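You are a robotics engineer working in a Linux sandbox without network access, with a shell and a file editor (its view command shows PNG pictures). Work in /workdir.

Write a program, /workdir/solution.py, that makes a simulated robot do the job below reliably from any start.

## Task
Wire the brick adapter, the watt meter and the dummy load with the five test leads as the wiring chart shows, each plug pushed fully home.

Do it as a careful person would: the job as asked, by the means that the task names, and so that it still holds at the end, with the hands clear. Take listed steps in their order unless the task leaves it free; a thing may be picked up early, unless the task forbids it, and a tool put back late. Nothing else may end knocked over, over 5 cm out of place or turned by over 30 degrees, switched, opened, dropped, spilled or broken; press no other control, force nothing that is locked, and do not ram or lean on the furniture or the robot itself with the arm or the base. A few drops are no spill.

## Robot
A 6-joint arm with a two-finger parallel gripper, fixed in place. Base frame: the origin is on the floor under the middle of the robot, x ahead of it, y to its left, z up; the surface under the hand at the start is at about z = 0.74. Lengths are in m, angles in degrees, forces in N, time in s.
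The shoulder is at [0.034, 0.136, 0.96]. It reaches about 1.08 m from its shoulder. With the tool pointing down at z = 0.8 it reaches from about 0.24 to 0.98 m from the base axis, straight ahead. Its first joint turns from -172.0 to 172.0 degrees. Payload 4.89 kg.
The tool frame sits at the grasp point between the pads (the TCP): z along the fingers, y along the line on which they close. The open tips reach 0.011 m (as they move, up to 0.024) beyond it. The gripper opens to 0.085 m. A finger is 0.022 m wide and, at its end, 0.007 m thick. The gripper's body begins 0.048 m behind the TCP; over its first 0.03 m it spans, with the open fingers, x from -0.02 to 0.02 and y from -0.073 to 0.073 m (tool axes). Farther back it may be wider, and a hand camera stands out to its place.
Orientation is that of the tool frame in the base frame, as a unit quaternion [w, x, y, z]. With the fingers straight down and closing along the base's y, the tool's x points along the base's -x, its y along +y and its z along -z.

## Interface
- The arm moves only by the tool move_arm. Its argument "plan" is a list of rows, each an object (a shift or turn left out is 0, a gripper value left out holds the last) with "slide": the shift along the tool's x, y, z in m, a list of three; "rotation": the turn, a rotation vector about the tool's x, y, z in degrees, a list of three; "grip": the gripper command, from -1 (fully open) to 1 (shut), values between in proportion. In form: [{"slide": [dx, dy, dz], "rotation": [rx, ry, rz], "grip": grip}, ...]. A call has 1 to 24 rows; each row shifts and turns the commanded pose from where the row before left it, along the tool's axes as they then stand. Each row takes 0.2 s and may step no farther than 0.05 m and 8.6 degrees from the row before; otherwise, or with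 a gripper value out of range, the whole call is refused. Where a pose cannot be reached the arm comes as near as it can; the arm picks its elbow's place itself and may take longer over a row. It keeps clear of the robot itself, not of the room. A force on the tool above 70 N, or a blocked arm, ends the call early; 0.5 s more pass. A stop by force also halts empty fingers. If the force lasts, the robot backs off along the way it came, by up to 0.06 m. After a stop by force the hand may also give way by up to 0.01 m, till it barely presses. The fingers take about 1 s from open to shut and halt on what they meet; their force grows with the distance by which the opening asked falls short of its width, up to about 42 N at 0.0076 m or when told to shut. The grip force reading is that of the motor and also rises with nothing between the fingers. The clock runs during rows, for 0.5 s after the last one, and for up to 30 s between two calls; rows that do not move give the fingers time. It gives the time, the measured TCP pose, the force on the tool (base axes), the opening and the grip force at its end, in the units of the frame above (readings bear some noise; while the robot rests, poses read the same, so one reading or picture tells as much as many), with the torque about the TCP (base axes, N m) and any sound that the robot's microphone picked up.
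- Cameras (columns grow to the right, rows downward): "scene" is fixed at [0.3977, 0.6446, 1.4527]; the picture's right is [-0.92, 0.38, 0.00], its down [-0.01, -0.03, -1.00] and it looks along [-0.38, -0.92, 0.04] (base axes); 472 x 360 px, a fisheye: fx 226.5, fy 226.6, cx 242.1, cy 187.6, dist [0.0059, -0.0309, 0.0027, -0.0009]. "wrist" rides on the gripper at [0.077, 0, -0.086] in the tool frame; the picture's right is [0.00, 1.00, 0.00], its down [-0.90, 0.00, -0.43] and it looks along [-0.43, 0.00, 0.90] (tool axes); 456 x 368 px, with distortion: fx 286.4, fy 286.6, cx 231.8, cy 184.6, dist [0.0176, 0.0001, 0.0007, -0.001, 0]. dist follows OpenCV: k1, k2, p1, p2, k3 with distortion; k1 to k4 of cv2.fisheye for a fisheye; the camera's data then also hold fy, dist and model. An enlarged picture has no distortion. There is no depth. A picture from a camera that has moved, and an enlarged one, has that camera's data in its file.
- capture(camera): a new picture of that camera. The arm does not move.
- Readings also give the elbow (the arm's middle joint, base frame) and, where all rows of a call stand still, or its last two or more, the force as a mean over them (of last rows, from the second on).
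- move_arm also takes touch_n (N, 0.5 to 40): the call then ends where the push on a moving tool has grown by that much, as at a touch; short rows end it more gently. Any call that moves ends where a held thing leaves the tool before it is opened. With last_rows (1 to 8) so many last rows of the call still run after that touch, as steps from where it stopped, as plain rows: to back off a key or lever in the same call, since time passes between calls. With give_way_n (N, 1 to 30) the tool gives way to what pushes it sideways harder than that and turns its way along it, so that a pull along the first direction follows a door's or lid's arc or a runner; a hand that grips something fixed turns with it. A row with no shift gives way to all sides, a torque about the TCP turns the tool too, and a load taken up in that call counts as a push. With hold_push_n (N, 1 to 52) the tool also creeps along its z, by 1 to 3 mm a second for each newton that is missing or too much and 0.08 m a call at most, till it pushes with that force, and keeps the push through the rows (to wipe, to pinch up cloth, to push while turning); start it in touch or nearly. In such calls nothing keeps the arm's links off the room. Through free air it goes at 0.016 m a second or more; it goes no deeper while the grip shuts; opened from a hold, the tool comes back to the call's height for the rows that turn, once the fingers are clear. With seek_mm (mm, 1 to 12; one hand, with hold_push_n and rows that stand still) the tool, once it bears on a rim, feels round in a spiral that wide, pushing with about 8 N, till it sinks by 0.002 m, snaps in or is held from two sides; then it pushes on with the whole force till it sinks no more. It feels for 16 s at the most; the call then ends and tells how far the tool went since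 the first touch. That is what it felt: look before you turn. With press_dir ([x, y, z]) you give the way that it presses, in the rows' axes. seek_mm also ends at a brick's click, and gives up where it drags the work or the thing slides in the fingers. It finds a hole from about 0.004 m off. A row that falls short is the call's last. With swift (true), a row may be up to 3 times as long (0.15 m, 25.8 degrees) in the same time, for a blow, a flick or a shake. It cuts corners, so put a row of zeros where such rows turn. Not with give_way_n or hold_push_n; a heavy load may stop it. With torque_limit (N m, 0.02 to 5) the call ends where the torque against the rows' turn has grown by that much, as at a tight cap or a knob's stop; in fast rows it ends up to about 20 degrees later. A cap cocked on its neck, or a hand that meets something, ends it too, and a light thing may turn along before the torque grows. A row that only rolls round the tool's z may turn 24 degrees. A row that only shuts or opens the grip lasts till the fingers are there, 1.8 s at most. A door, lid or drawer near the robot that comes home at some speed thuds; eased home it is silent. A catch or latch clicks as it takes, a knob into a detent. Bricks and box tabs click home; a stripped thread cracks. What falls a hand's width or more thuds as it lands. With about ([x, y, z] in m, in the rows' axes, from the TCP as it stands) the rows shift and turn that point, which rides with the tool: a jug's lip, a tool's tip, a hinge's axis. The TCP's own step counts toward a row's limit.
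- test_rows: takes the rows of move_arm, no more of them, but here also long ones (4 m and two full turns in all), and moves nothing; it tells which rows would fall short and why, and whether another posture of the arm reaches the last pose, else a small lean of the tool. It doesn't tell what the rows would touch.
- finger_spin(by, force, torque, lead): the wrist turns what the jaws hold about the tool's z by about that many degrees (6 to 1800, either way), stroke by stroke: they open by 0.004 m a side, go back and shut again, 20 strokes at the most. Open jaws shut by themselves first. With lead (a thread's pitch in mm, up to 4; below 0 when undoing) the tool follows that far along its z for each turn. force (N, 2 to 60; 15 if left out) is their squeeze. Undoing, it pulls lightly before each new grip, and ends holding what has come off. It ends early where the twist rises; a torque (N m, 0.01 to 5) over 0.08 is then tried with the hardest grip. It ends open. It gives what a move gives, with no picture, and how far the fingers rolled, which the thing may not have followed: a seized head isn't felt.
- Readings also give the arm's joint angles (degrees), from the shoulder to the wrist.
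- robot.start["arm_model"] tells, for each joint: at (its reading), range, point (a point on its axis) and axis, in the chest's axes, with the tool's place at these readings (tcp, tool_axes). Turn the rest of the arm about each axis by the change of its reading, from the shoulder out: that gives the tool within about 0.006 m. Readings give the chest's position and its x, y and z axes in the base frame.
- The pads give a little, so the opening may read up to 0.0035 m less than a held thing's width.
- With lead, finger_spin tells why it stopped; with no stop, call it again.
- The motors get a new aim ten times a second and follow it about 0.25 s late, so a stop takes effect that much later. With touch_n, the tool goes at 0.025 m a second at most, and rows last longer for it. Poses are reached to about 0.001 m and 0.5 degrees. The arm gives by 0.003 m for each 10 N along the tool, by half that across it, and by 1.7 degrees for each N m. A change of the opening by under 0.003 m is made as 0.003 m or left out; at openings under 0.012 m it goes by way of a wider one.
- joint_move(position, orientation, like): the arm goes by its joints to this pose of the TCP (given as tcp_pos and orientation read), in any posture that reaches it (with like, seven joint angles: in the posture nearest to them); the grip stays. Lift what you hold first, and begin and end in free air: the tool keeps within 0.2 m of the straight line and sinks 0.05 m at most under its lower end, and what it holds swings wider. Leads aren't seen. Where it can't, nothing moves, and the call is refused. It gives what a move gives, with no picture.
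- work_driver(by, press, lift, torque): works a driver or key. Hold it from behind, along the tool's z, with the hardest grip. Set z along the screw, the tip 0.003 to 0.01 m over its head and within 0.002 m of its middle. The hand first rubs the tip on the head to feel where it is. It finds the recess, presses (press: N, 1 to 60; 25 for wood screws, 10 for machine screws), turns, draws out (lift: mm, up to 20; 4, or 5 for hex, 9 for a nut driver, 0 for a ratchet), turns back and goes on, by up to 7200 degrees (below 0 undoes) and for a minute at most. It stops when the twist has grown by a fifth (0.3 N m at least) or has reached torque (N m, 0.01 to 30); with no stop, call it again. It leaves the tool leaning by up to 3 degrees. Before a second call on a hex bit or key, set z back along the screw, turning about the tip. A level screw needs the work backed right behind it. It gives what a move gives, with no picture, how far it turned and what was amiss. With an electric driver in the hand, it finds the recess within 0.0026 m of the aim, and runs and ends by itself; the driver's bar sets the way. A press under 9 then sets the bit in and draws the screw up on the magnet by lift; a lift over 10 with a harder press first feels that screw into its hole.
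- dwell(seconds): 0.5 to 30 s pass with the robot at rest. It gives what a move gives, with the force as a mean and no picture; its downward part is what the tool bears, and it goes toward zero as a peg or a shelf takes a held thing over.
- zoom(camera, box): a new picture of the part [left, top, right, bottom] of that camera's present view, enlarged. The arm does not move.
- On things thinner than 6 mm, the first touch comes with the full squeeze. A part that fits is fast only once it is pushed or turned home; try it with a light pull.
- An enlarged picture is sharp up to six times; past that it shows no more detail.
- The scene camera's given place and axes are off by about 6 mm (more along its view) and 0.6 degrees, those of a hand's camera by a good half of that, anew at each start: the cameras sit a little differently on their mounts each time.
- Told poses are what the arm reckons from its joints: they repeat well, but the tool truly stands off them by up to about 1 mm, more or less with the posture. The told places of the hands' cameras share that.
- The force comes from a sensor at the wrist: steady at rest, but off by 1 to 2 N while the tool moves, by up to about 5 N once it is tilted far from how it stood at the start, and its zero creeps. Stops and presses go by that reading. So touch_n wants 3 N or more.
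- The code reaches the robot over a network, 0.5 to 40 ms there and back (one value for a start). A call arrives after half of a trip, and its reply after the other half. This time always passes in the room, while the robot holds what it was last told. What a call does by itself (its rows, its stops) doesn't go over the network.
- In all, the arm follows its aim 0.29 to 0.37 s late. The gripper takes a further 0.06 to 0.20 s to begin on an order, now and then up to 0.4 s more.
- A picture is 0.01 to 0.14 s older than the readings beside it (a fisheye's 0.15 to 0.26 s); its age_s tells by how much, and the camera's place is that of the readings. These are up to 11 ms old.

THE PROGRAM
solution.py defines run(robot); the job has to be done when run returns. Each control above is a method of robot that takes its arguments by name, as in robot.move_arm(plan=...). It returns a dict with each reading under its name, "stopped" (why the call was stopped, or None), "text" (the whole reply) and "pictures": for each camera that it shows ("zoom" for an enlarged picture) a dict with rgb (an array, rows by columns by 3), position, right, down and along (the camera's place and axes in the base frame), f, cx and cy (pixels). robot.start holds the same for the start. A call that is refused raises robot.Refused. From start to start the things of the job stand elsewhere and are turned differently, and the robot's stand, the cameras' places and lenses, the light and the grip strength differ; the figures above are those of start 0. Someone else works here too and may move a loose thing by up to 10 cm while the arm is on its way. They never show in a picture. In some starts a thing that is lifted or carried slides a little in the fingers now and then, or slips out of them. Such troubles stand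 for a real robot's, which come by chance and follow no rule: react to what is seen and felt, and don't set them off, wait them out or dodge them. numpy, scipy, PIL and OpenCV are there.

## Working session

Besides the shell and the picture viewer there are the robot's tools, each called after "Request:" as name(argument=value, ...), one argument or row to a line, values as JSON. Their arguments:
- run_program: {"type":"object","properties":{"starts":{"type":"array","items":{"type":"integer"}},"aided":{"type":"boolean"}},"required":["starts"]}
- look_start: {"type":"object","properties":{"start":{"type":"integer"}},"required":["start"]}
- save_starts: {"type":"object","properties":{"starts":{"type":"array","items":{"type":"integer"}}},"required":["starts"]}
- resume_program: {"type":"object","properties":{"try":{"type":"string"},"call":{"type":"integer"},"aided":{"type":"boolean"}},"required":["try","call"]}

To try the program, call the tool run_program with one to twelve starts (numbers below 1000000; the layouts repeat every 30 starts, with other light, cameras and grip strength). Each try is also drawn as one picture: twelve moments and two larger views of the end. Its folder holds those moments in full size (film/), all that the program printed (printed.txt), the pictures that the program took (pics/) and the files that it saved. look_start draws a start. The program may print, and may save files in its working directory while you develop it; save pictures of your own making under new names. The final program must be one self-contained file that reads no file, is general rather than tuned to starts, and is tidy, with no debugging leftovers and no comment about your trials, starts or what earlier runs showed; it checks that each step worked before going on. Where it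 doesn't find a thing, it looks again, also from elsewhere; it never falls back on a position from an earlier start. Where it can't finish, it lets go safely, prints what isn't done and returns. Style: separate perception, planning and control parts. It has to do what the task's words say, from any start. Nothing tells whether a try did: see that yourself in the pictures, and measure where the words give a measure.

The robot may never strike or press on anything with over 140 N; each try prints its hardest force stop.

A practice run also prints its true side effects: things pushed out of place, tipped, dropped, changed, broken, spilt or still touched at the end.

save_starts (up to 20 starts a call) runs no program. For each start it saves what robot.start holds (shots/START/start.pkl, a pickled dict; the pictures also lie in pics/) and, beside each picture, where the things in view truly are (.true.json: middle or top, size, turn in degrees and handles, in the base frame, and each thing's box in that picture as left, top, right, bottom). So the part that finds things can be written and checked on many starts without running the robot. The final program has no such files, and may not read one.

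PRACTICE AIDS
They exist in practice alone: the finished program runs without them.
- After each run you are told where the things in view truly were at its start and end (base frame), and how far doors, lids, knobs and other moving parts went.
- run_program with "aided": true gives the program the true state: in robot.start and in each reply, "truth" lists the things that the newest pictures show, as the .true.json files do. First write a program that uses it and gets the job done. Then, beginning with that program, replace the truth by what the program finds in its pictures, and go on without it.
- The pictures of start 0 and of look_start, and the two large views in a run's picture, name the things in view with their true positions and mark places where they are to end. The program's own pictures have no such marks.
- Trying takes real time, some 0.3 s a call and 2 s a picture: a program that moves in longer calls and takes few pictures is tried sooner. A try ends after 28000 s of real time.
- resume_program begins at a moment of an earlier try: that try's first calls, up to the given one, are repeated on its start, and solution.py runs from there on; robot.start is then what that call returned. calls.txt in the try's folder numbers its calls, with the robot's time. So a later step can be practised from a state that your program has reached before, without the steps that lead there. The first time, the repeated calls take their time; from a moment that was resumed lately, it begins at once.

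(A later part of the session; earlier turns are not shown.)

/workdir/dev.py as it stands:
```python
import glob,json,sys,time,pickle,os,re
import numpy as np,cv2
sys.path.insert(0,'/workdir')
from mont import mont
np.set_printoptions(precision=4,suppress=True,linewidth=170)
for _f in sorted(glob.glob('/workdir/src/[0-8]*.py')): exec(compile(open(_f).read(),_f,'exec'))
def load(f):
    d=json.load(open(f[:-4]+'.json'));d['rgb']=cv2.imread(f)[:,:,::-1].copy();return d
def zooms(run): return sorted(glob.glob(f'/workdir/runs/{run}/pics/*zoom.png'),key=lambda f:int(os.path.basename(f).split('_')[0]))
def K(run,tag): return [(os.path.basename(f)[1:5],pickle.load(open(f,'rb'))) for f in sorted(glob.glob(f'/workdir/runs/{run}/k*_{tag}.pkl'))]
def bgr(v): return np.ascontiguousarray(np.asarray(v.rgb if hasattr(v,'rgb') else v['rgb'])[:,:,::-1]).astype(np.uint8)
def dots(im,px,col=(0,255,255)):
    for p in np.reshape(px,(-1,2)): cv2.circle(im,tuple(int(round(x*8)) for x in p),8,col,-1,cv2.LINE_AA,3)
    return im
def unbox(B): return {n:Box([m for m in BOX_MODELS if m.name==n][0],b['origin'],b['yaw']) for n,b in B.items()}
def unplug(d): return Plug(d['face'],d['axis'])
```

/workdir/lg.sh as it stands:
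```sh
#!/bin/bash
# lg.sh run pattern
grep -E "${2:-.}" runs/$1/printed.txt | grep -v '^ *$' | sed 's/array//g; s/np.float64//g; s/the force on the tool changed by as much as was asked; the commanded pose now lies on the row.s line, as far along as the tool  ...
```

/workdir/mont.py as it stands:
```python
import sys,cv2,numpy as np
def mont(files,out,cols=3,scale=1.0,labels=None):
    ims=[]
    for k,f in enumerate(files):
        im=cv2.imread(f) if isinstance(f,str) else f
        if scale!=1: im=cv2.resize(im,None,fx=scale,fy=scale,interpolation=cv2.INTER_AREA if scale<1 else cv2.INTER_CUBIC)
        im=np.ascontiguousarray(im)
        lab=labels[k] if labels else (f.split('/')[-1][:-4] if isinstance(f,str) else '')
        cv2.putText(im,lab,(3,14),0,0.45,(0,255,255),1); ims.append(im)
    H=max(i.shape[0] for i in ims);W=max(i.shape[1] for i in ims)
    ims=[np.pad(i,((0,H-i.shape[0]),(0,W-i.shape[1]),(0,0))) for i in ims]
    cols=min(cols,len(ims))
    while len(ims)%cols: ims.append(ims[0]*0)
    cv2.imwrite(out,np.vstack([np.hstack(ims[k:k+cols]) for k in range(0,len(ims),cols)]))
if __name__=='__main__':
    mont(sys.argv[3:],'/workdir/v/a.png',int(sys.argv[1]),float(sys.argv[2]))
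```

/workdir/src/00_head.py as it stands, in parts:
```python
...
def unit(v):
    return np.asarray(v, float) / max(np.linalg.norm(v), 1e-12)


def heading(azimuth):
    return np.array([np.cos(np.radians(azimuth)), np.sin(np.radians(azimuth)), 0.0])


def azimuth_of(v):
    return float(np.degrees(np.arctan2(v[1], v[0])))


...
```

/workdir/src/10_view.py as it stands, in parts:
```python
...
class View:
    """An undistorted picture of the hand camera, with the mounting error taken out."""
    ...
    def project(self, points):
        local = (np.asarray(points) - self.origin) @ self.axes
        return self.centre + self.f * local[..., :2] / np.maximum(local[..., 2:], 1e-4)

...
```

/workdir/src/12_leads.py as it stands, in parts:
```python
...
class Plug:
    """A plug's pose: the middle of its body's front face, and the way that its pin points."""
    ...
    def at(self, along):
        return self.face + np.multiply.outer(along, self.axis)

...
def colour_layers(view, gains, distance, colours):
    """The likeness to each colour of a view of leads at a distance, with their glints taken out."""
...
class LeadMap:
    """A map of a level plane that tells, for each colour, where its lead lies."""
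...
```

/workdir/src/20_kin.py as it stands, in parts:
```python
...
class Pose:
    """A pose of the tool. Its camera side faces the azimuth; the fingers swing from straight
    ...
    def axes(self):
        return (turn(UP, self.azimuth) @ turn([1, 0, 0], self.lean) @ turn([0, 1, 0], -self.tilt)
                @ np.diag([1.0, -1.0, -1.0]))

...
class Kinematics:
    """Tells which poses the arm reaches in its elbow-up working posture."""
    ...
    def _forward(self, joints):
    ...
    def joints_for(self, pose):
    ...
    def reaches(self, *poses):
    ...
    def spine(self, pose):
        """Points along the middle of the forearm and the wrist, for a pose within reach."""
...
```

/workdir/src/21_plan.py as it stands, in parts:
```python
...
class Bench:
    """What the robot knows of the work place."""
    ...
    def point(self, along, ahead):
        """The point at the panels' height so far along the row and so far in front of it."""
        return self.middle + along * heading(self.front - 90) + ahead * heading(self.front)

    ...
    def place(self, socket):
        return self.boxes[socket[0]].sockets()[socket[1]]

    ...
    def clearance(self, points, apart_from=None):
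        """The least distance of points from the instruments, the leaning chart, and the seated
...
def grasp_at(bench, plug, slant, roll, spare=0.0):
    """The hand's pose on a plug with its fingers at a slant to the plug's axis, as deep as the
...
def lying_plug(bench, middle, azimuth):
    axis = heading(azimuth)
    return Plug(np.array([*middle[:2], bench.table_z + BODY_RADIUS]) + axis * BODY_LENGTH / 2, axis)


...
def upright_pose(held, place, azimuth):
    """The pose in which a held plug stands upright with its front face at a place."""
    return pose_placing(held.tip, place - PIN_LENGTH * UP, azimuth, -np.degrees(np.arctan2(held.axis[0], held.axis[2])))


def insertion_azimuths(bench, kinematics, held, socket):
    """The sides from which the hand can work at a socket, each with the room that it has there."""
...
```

```bash
cd /workdir && ./lg.sh 011_start0 'calib|located|blocked|limit|left|entered|missed|GAP|SETBACK|first|down|SHIFT|box|heard|SHOUL' 150 | head -70; python3 mont.py 4 0.75 $(ls runs/011_start0/o*.jpg | head -12)
```

```text
[28 24s] calibrated [-0.4426 0.9045 -0.0107 -0.7815 -0.6848 4.6086 0.7787] 0.7382 0.11 32
[51 40s] located red [0.4651 0.1468 0.7449] -177 -0.3 0.87 ('err', ([-0.0001, 0.0003, 0.0011]), 93.0, 90)
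[61 53s] down [183. 50. 0.] [0.2 0.2 1.8]
[62 54s] SETBACK no socket for the red lead is within reach
[82 77s] located red [0.4647 0.1461 0.7448] -176 -0.1 0.86 ('err', ([ 0.0003, -0. , 0.0012]), 94.0, 90)
[90 87s] down [184. 50. 0.] [0.1 0.3 1.6]
[91 89s] SETBACK no socket for the red lead is within reach
[111 111s] located red [0.8333 0.1686 0.7436] 3 0.1 0.87 ('err', ([0.0007, 0.0002, 0.0024]), 93.0, 90)
[119 122s] stop: row 3: the arm was blocked (forearm on something outside) [0.8178, 0.1702, 0.7958] [0.8, 3.7, 4.5]
[120 123s] down [ 9. 50. -7.] [ 2.6 1.3 32.1]
[120 123s] SETBACK the fingers met something beside the red plug
[136 139s] located green [0.6347 0.1924 0.7445] -176 -0.1 0.87 ('err', ([ 0.0003, -0.0003, 0.0015]), 94.0, 90)
[144 150s] down [184. 50. 0.] [0.3 0. 1.4]
[145 152s] first end ('watt meter', 0) 56.5267 [0.5002 0.1655 0.7442] 141.0216 27.5955
[171 184s] entered (-0.4, 0)
[174 187s] heard snap
[178 190s] GAP green ('watt meter', 0) 0.0014 True ('err', ([-0.0004, -0.0004, 0.0028]), -10.0, 1)
[195 204s] located green [0.5177 0.1572 0.7473] 106 -16.7 0.88 ('err', ([-0.0001, -0. , 0.0023]), -17.0, 74)
[195 204s] SHIFT Pose(position=([0.5163, 0.1618, 0.7643]), azimuth=(106.38163899996488), tilt=(-16.68690679310025), lean=(1.5176759805565604e-05)) Pos
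[205 218s] down [106. -17. 0.] [ 0.6 -0.1 1.3]
[227 240s] located green [0.4969 0.1923 0.7455] 115 -2.2 0.89 ('err', ([-0.0001, 0.0008, 0.0006]), -153.0, 88)
[237 253s] down [115. 48. 0.] [ 0.5 -0.1 1.8]
[260 276s] entered (-0.4, 0)
[263 279s] heard snap
[267 282s] GAP green ('dummy load', 2) 0.0004 True ('err', ([0.0008, 0.0004, 0.0018]), -151.0, 1)
[284 298s] located black [0.5118 0.0783 0.7431] 179 -3.7 0.65 ('err', ([0.0002, 0.0006, 0.003 ]), 88.0, 90)
[294 311s] down [185. 46. 7.] [0.9 0.3 1.2]
[295 312s] SETBACK no socket for the black lead is within reach
[315 335s] located blue [0.5847 0.1374 0.7445] 178 -0.1 0.87 ('err', ([0.0003, 0.0005, 0.0015]), 88.0, 90)
[324 346s] down [178. 50. 0.] [ 0.5 -0.3 1.4]
[325 348s] first end ('watt meter', 1) 36.5267 [0.5892 0.2052 0.7442] 121.0216 32.2634
[351 380s] entered (-0.4, 0)
[355 385s] heard snap
[359 389s] GAP blue ('watt meter', 1) 0.0005 True ('err', ([-0.0005, -0.0002, 0.0018]), -30.0, 1)
[376 402s] located blue [0.6054 0.1893 0.7445] 86 0.1 0.86 ('err', ([0.0005, 0.0007, 0.0015]), 176.0, 90)
[386 415s] down [86. 38. -0.] [1. 0.2 1.4]
[408 437s] entered (-0.4, 0)
[411 440s] heard snap
[415 444s] GAP blue ('dummy load', 1) 0.0004 True ('err', ([-0.0002, -0.0004, 0.0018]), -114.0, 1)
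[432 459s] located orange [0.4741 0.2253 0.7443] -177 -0.5 0.86 ('err', ([0.0009, 0.0008, 0.0017]), 93.0, 90)
[440 470s] down [183. 49. 0.] [0. 0.3 1.6]
[441 472s] first end ('dummy load', 0) 78.7587 [0.392 0.1821 0.7442] 121.0216 16.6938
[464 501s] entered (-0.4, 0)
[467 504s] heard snap
[471 508s] GAP orange ('dummy load', 0) 0.0016 True ('err', ([-0.0002, -0.0002, 0.0028]), 11.0, 1)
[488 522s] located orange [ 0.3991 -0.0148 0.7216] -16 -86.5 0.39 ('err', ([0.1008, 0.0169, 0.0844]), 11.0, 1)
[488 522s] SETBACK the orange plug is not where it was seen
[503 537s] located red [0.4703 0.1459 0.7444] -174 0.2 0.86 ('err', ([-0.0004, 0.0003, 0.0016]), 96.0, 90)
[512 549s] down [186. 50. 0.] [ 0.5 -0.3 1.7]
[513 550s] SETBACK no socket for the red lead is within reach
[533 574s] located black [0.8791 0.0679 0.7422] -3 -4.0 0.67 ('err', ([0.0009, 0.0002, 0.0039]), 88.0, 90)
[533 574s] SHIFT Pose(position=([0.881 , 0.075 , 0.7671]), azimuth=(177.95433312527598), tilt=(4.176715305204548), lean=(17.955324559365575)) Pose(pos
[543 591s] down [178. 4. 18.] [-0. -0.5 0.2]
[551 607s] heard thud, thud
[567 624s] located orange [ 0.3981 -0.013 0.7357] 22 -70.8 0.37 ('err', ([0.1013, 0.0148, 0.0702]), 11.0, 1)
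[567 624s] SETBACK the orange plug is not where it was seen
[582 638s] located red [0.8379 0.1689 0.7441] 4 0.3 0.84 ('err', ([ 0.0011, -0.0001, 0.0019]), 94.0, 90)
[592 654s] down [10. 38. -0.] [-0.1 0.1 0.7]
[593 655s] SETBACK no socket for the red lead is within reach
[613 676s] located black [0.37 0.191 0.7415] 6 14.8 0.05 ('err', ([-0.1119, -0.0682, -0.736 ]), -52.0, 90)
[613 676s] SETBACK the black plug is not where it was seen
[628 690s] located orange [ 0.39 -0.0997 0.5811] 1 -76.1 0.48 ('err', ([-0.0085, 0.0907, -0.0102]), -67.0, 3)
[628 690s] SETBACK the hand cannot get at the orange plug
[637 696s] box dummy load 0.3224 [0.0641 0.0026 0. ] 8.0
[637 696s] box brick adapter 0.5853 [-0.1239 -0.0004 0. ] -12.0
[643 705s] located red [0.4706 0.1449 0.7445] -175 0.1 0.87 ('err', ([0.0004, 0.0003, 0.0015]), 95.0, 90)
[653 718s] down [185. 50. 0.] [-0.2 -0.3 1.7]
[654 719s] SETBACK no socket for the red lead is within reach
[668 733s] box brick adapter 0.8205 [0.1201 0.0012 0. ] 12.0
[674 741s] located orange [ 0.3904 -0.0159 0.732 ] 92 -84.2 0.42 ('err', ([0.1096, 0.0177, 0.074 ]), 11.0, 1)
```

View /workdir/v/a.png

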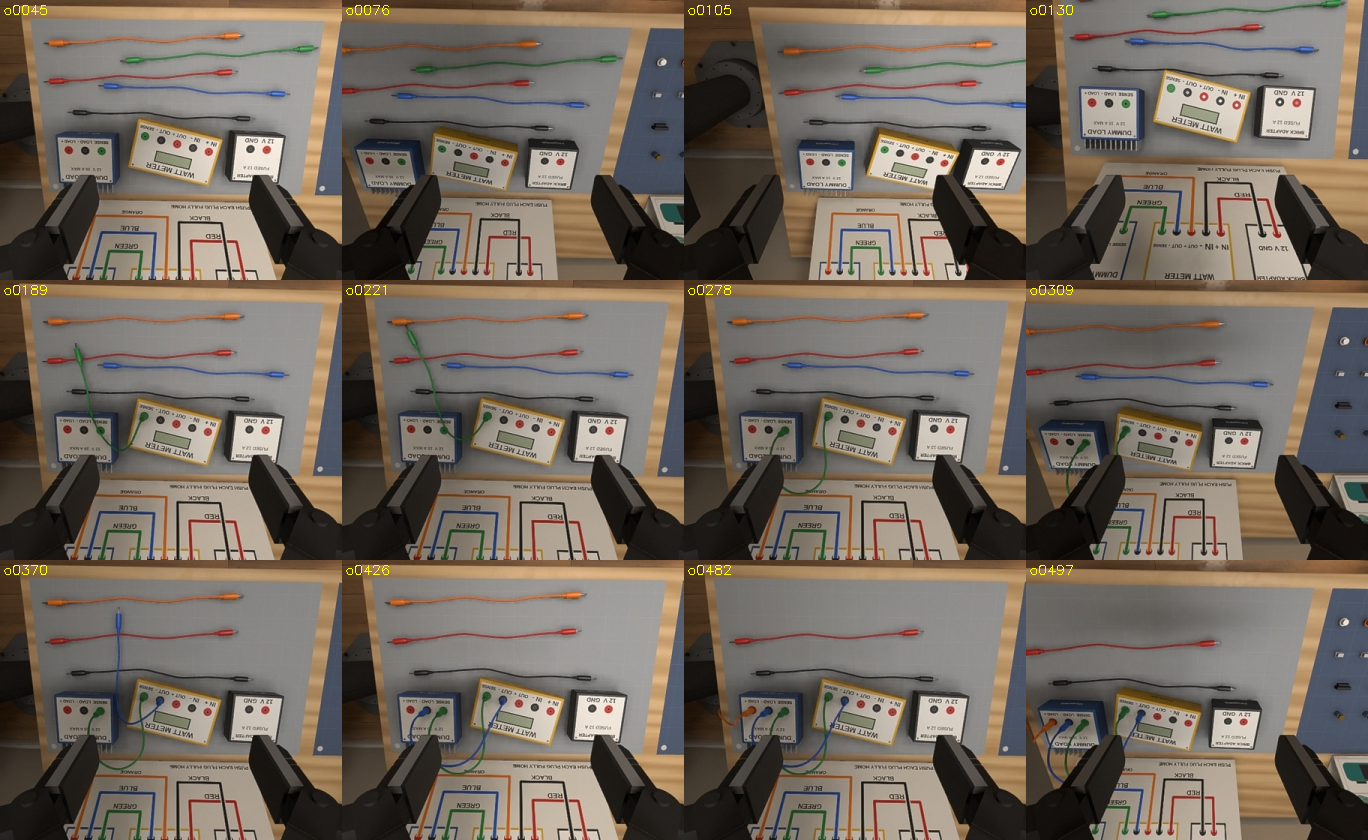

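```bash
cd /workdir && ./lg.sh 011_start0 'SHIFT' 400; ./lg.sh 011_start0 'feel|push|snap' | head -40; python3 - <<'E'
exec(open('dev.py').read())
for s in range(30):
    T={}
    for f in glob.glob(f'shots/{s}/**/*.true.json',recursive=True):
        d=json.load(open(f)); d=d if isinstance(d,list) else d.get('things',d)
        for t in d: T[t['name']]=t
    if 'wiring chart' in T and 'dummy load' in T:
        c=T['wiring chart'];print(s,c['centre'],c['size'],c['yaw'],'load',T['dummy load']['centre'][:2],'dy',round(c['centre'][1]-T['dummy load']['centre'][1]-.033,3))
for s,P in ((0,Pose(np.array([0.8178,0.1702,0.7958]),9+360,50,-7)),(0,Pose(np.array([0.8178,0.1702,0.7958]),9,50,-7)),(10,Pose(np.array([0.8774,0.1836,0.8032]),359,49,0))):
    k=Kinematics(pickle.load(open(f'shots/{s}/start.pkl','rb')))
    j=k.joints_for(P);print(j,k.chest+k._forward(j)[2][3:])
E
```

```text
[195 204s] SHIFT Pose(position=([0.5163, 0.1618, 0.7643]), azimuth=(106.38163899996488), tilt=(-16.68690679310025), lean=(1.5176759805565604e-05)) Pose(position=([0.5008, 0.1847, 0.7612]), azimuth=(137.07122073482665), tilt=(-2.762458331344111e-05), lean=(1.5843976986476238e-05))
[533 574s] SHIFT Pose(position=([0.881 , 0.075 , 0.7671]), azimuth=(177.95433312527598), tilt=(4.176715305204548), lean=(17.955324559365575)) Pose(position=([0.5152, 0.2198, 0.7662]), azimuth=(317.617163846503), tilt=(-2.1763346952942647e-06), lean=(18.00005726783083))
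[166 178s] feel [ 0. -0.6 2.1] [-1. -0.7 -0.2]
[167 179s] feel [ 0.1 -0.6 -0.3] [-1. -1.1 -0.4]
[168 180s] feel [ 0.1 0.8 -2.1] [-2. -0.4 0.8]
[169 182s] feel [ 0. 0.5 -2.8] [-0.2 1.3 3.6]
[170 183s] feel [ 0.1 0.5 -4.3] [-1. 1.6 6.5]
[171 184s] feel [ 0. 0.9 -6.6] [ 0.3 -0.8 3.9]
[171 184s] push 8.4 [ 0.3 -0.8 3.9]
[172 185s] push 7.4 [ 0.6 -0.2 10.2]
[173 186s] push 6.3 [-0.5 0. 14.6]
[174 187s] heard snap
[174 187s] push 2.8 [ 0.8 2.1 13.2]
[255 270s] feel [ 0.4 -0.7 2.2] [-0.5 -0.6 -0.5]
[256 272s] feel [-0.5 -0.4 0.1] [ 0.3 -0.2 -0.7]
[257 273s] feel [ 0. 0.4 -1.7] [-0.4 0.6 1.3]
[258 274s] feel [-0.1 0.4 -2.8] [-0.3 0. 2.3]
[259 275s] feel [-0.1 0.7 -4.1] [-1.1 -0.4 5. ]
[260 276s] feel [ 0.1 0.6 -6.8] [-1.4 0. 4.9]
[260 276s] push 8.2 [-1.4 0. 4.9]
[261 277s] push 6.9 [-1.7 -1.3 9.8]
[262 278s] push 5.9 [-1.3 0.8 14.9]
[263 279s] heard snap
[263 279s] push 1.5 [-2.5 1.3 11.8]
[346 375s] feel [ 0.1 -0.5 2. ] [-0.4 -0.2 -1.1]
[347 376s] feel [0.1 0.5 0.8] [ 0.3 -0.2 -0.8]
[348 377s] feel [ 0.1 0.1 -1.1] [0.2 0.6 0.2]
[349 378s] feel [ 0.1 0.7 -2. ] [0.2 2.6 2.9]
[350 380s] feel [ 0.4 1. -4. ] [-0.7 1. 6. ]
[351 380s] feel [ 0.4 0.9 -6.9] [0.6 1.1 4.4]
[351 380s] push 8.1 [0.6 1.1 4.4]
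[352 382s] push 6.9 [-0.4 0.4 8.9]
[353 383s] push 6.3 [ 0. 2.2 13.4]
[354 384s] push 5.0 [-2.2 0.5 19.1]
[355 385s] heard snap
[355 385s] push 1.3 [-1. 1.9 14.8]
[403 432s] feel [-0. 0.1 1.7] [-0.6 0.2 -0.2]
[404 433s] feel [-0.1 0. -0.1] [ 0. 0. -0.3]
[405 434s] feel [ 0.1 0.6 -1.8] [0.9 2.6 2.8]
[406 435s] feel [ 0.3 0.9 -3.3] [0.4 0.9 5.6]
[407 436s] feel [ 0.1 0.9 -4.1] [-0.6 2.7 8.6]
[408 437s] feel [ 0.1 1.3 -6.9] [-0.7 0.1 6.5]
2 [0.722, -0.14, 0.873] [0.42, 0.193, 0.265] 180.0 load [0.597, 0.087] dy -0.26
8 [0.779, -0.182, 0.873] [0.42, 0.193, 0.265] -178.0 load [0.586, 0.033] dy -0.248
11 [0.635, -0.12, 0.873] [0.42, 0.193, 0.265] -176.0 load [0.549, 0.098] dy -0.251
13 [0.869, -0.118, 0.873] [0.42, 0.193, 0.265] 180.0 load [0.573, 0.076] dy -0.227
17 [0.738, -0.2, 0.873] [0.42, 0.193, 0.265] -180.0 load [0.534, 0.026] dy -0.259
20 [0.776, -0.152, 0.873] [0.42, 0.193, 0.265] 178.0 load [0.544, 0.074] dy -0.259
22 [0.817, -0.146, 0.873] [0.42, 0.193, 0.265] 176.0 load [0.597, 0.07] dy -0.249
25 [0.746, -0.105, 0.873] [0.42, 0.193, 0.265] 179.0 load [0.587, 0.094] dy -0.232
[   2.5825   51.9541    0.      100.767   203.0316   89.5675 -189.4752] [[0.3941 0.0222 1.2219]
 [0.5736 0.0303 0.8734]
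 [0.5679 0.1571 0.8734]
 [0.7086 0.1642 0.8865]]
[  2.5825  51.9541   0.     100.767  203.0316  89.5675 170.523 ] [[0.3941 0.0222 1.2219]
 [0.5736 0.0303 0.8734]
 [0.5679 0.1571 0.8734]
 [0.7086 0.1642 0.8865]]
[   4.7305   55.2477    0.       88.3243  192.3764   94.3117 -176.2695] [[0.4076 0.0356 1.2022]
 [0.6396 0.0547 0.8868]
 [0.6292 0.1813 0.8869]
 [0.7702 0.1855 0.8965]]
```

```bash
cd /workdir && python3 - <<'E'
exec(open('dev.py').read())
ims=[]
for n,k in K('011_start21','moved'):
    v=View(k['v'],k['mount']);p=unplug(k['plug']);L=colour_layers(v,k['g'],np.linalg.norm(p.middle-v.origin),[k['c']])[k['c']]
    ims+=[dots(bgr(v),v.project(p.at(np.linspace(-.027,-.003,13)))),cv2.cvtColor((L*255).astype(np.uint8),cv2.COLOR_GRAY2BGR)]
ims+=sorted(glob.glob('runs/011_start21/o*.jpg'))[:2]+sorted(glob.glob('runs/011_start11/o*.jpg'))[:2]
mont(ims,'v/a.png',4,.75)
E
```

```text
(no output)
```

View /workdir/v/a.png

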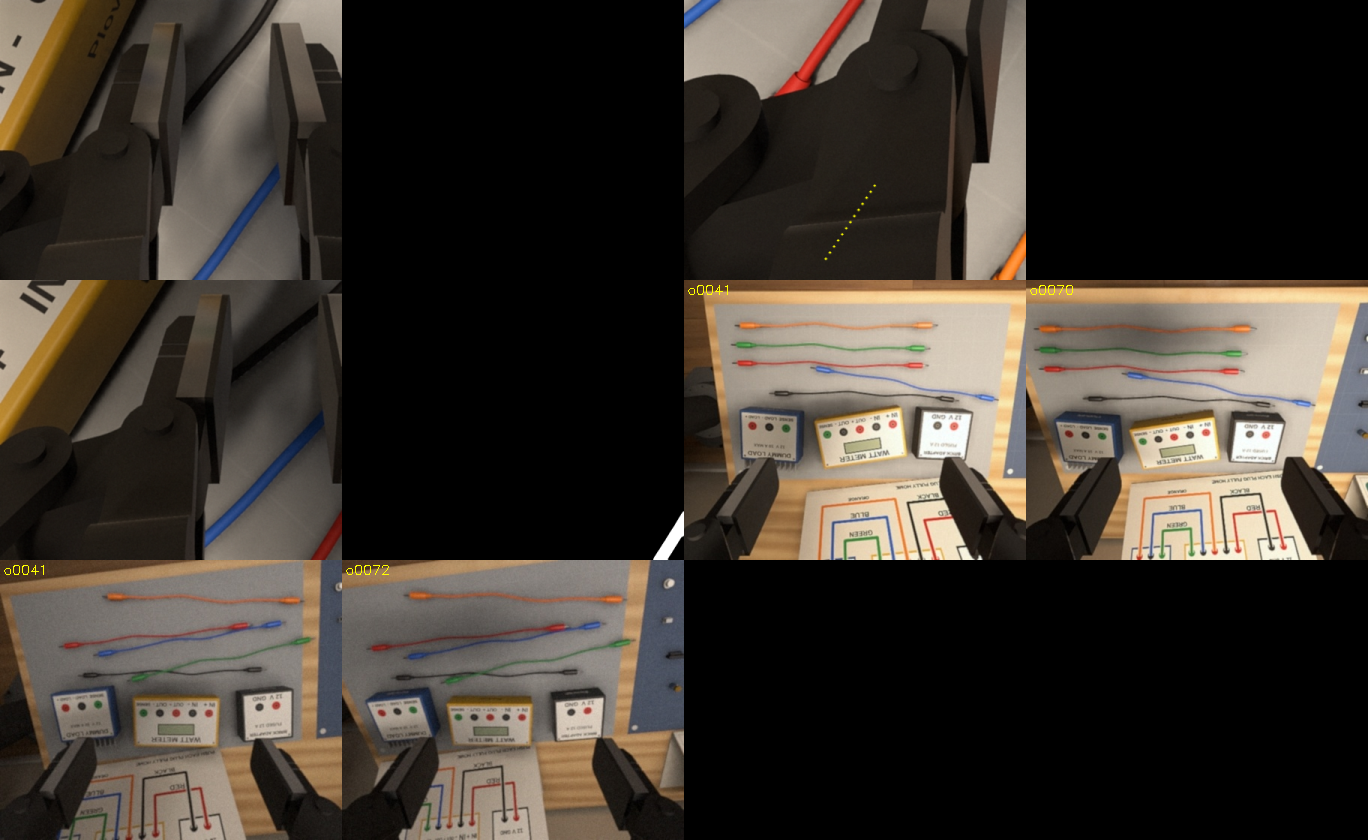

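```bash
cd /workdir && cat >> dev.py <<'E'
def log(*a): print(*a)
def kin_of(run): return Kinematics(pickle.load(open(f'/workdir/shots/{int(run.split("start")[1])%30}/start.pkl','rb')))
def bench_of(d):
    b=Bench(unbox(d['B']),d['z'],d['wiring'],dict(d['seated']));b.wiring={c:tuple(tuple(s) for s in w) for c,w in b.wiring.items()}
    T=[View(p,d['mount']) for p in d['T']];area=np.array([b.point(a,c) for a in (-.42,.42) for c in (-.14,.34)])
    b.leads=LeadMap(T,area.min(0),area.max(0),d['z']+.005,b.boxes.values(),d['g']);return b
HELD=Plug(np.array([.0073,0,.037]),unit([.64,0,.77]))
E
python3 - <<'E'
exec(open('dev.py').read())
for run in ('011_start11','011_start21'):
    kin=kin_of(run);b=bench_of(K(run,'survey')[0][1])
    for s in b.wiring['red']+b.wiring['green']: print(s,np.round(list(insertion_azimuths(b,kin,HELD,s))))
    P=upright_pose(HELD,b.place(s),90);print(kin.joints_for(P),b.clearance(kin.spine(P)),kin.limits.T)
    S=b.place(b.wiring['red'][0])
    for way in range(30,151,20):
        P=grasp_at(b,lying_plug(b,S+.21*heading(way),way),40,0)[0];print(way,kin.joints_for(P),kin.reaches(P) and b.clearance(kin.spine(P)))
for n,k in K('011_start21','moved'):
    v=View(k['v']);print(n,v.origin,azimuth_of(v.axes[:,0])+90,k['plug'])
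for z in (.76,.8,.85,.92,.99): print(kin.joints_for(Pose(np.array([.88,.234,z]),358,50)))
E
./lg.sh 011_start21 | tail -30 | head -14
```

```text
('watt meter', 4) [ 64.  74.  84.  94. 104. 114. 124. 134. 144.]
('brick adapter', 1) [100. 110. 120. 130. 140. 150.]
('dummy load', 2) [ 30.  40.  50.  60.  70.  80.  90. 100. 110. 120. 130. 140. 150.]
('watt meter', 0) [ 24.  34.  44.  54.  64.  74.  84.  94. 104. 114. 124. 134. 144.]
[ 12.5993  39.5333   0.      92.6732 121.9283 128.6012 106.2105] 0.16156612349700114 [[-170.  -95.    0.    2.  -66. -170. -175.]
 [ 170.  112.    0.  164.  273.  170.  175.]]
30 [ -3.384   68.5128   0.      64.5652 177.9599  65.0763 157.0415] -0.034447307337390126
50 [ -3.2543  65.9746   0.      68.0838 169.5755  52.1317 139.2808] -0.029792072090856242
70 [ -3.1742  61.9007   0.      72.5129 153.4724  42.8326 115.2022] -0.022058373280924387
90 [ -3.1533  57.351    0.      75.0393 128.6553  40.0877  85.1008] -0.010487609681732318
110 [ -3.195   54.8174   0.      73.6578 103.3317  45.2222  56.3   ] 0.0002112730698091425
130 [-3.2944 54.2867  0.     70.9722 85.9936 56.0955 34.2867] 0.005895281625462351
150 [-3.4388 54.3582  0.     69.1147 76.6449 69.9538 17.8016] 0.00747821833144402
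('watt meter', 4) [ 69.  79.  89.  99. 109. 119. 129. 139. 149. 159.]
('brick adapter', 1) [107. 117. 127. 137. 147. 157. 167.]
('dummy load', 2) [ 25.  35.  45.  55.  65.  75.  85.  95. 105. 115. 125. 135. 145. 155. 165.]
('watt meter', 0) [ 39.  49.  59.  69.  79.  89.  99. 109. 119. 129. 139. 149. 159.]
[  8.27    40.8248   0.      91.1026 125.0913 129.2823 100.7425] 0.1612609348400753 [[-170.  -95.    0.    2.  -66. -170. -175.]
 [ 170.  112.    0.  164.  273.  170.  175.]]
30 [ -3.8685  71.4574   0.      57.3376 173.4683  64.7428 156.6713] -0.009444962882380864
50 [ -3.7438  68.7298   0.      61.2493 165.1325  51.8714 138.7712] -0.00329536538670569
70 [ -3.6671  64.4983   0.      66.0499 149.0639  42.7099 114.517 ] 0.00634175208840107
90 [ -3.648   60.027    0.      68.6281 124.3283  40.168   84.3612] 0.018824397860181058
110 [-3.689  57.7588  0.     67.0279 99.228  45.4769 55.7219] 0.02856856294050275
130 [-3.7859 57.4477  0.     64.1098 82.0783 56.4413 33.8831] 0.03283538969426275
150 [-3.9265 57.6355  0.     62.1174 72.8422 70.3347 17.4866] 0.03349530940994788
0080 [0.7732 0.1597 0.928 ] 212.39499118220246 {'face': array([0.9072, 0.1983, 0.7469]), 'axis': array([ 0.9997, -0.0243,  0.0087])}
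0193 [0.7731 0.2364 0.9853] 212.52040941662392 {'face': array([0.9085, 0.2336, 0.7468]), 'axis': array([ 0.9994, -0.033 ,  0.0057])}
0214 [0.7802 0.1638 0.9272] 219.21668729307788 {'face': array([0.9071, 0.1981, 0.7467]), 'axis': array([ 0.9997, -0.0226,  0.0035])}
[   9.3609   61.9007    0.       82.9757  194.2915   98.6789 -172.6173]
[   9.361    57.5461    0.       84.3639  191.325    98.6791 -172.6171]
[   9.3571   52.3503    0.       85.3761  187.1426   98.6765 -172.62  ]
[   9.3597   45.7479    0.       85.2259  180.3895   98.6783 -172.6182]
[   9.3608   40.0165    0.       83.4105  172.8423   98.679  -172.6173]
[127 135s] located green [0.5262 0.2427 0.7449] 179 0.1 0.86 ('err', ([0.0018, 0.0003, 0.0011]), 89.0, 90)
[136 147s] stop: row 5: [0.5435, 0.2425, 0.764] [0.4, 0.5, 1.5]
[137 148s] down [179. 50. 0.] [-0.5 0.3 -0.3]
[138 149s] gripped 0.0112 35.1
[138 149s] SETBACK no socket for the green lead is within reach
[152 163s] box dummy load 0.3291 [-0.044 0.1032 0. ] 6.0
[152 163s] box brick adapter 0.4683 [-0.127 0.0051 0. ] 20.0
[152 163s] red [([0.521, 0.205], 180, 0.93), ([0.893, 0.198], 0, 0.87)]
[152 163s] black []
[152 163s] green [([0.523, 0.241], 180, 0.93), ([0.895, 0.234], 0, 0.91)]
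[158 173s] located green [0.5253 0.2418 0.7454] 180 0.0 0.86 ('err', ([0.0017, 0.0002, 0.0006]), 90.0, 90)
[167 185s] stop: row 5: [0.5426, 0.242, 0.7639] [1.2, 1.1, 1.7]
[168 186s] down [180. 50. 0.] [-0.5 0.3 -0.4]
[169 187s] gripped 0.0112 35.2
```

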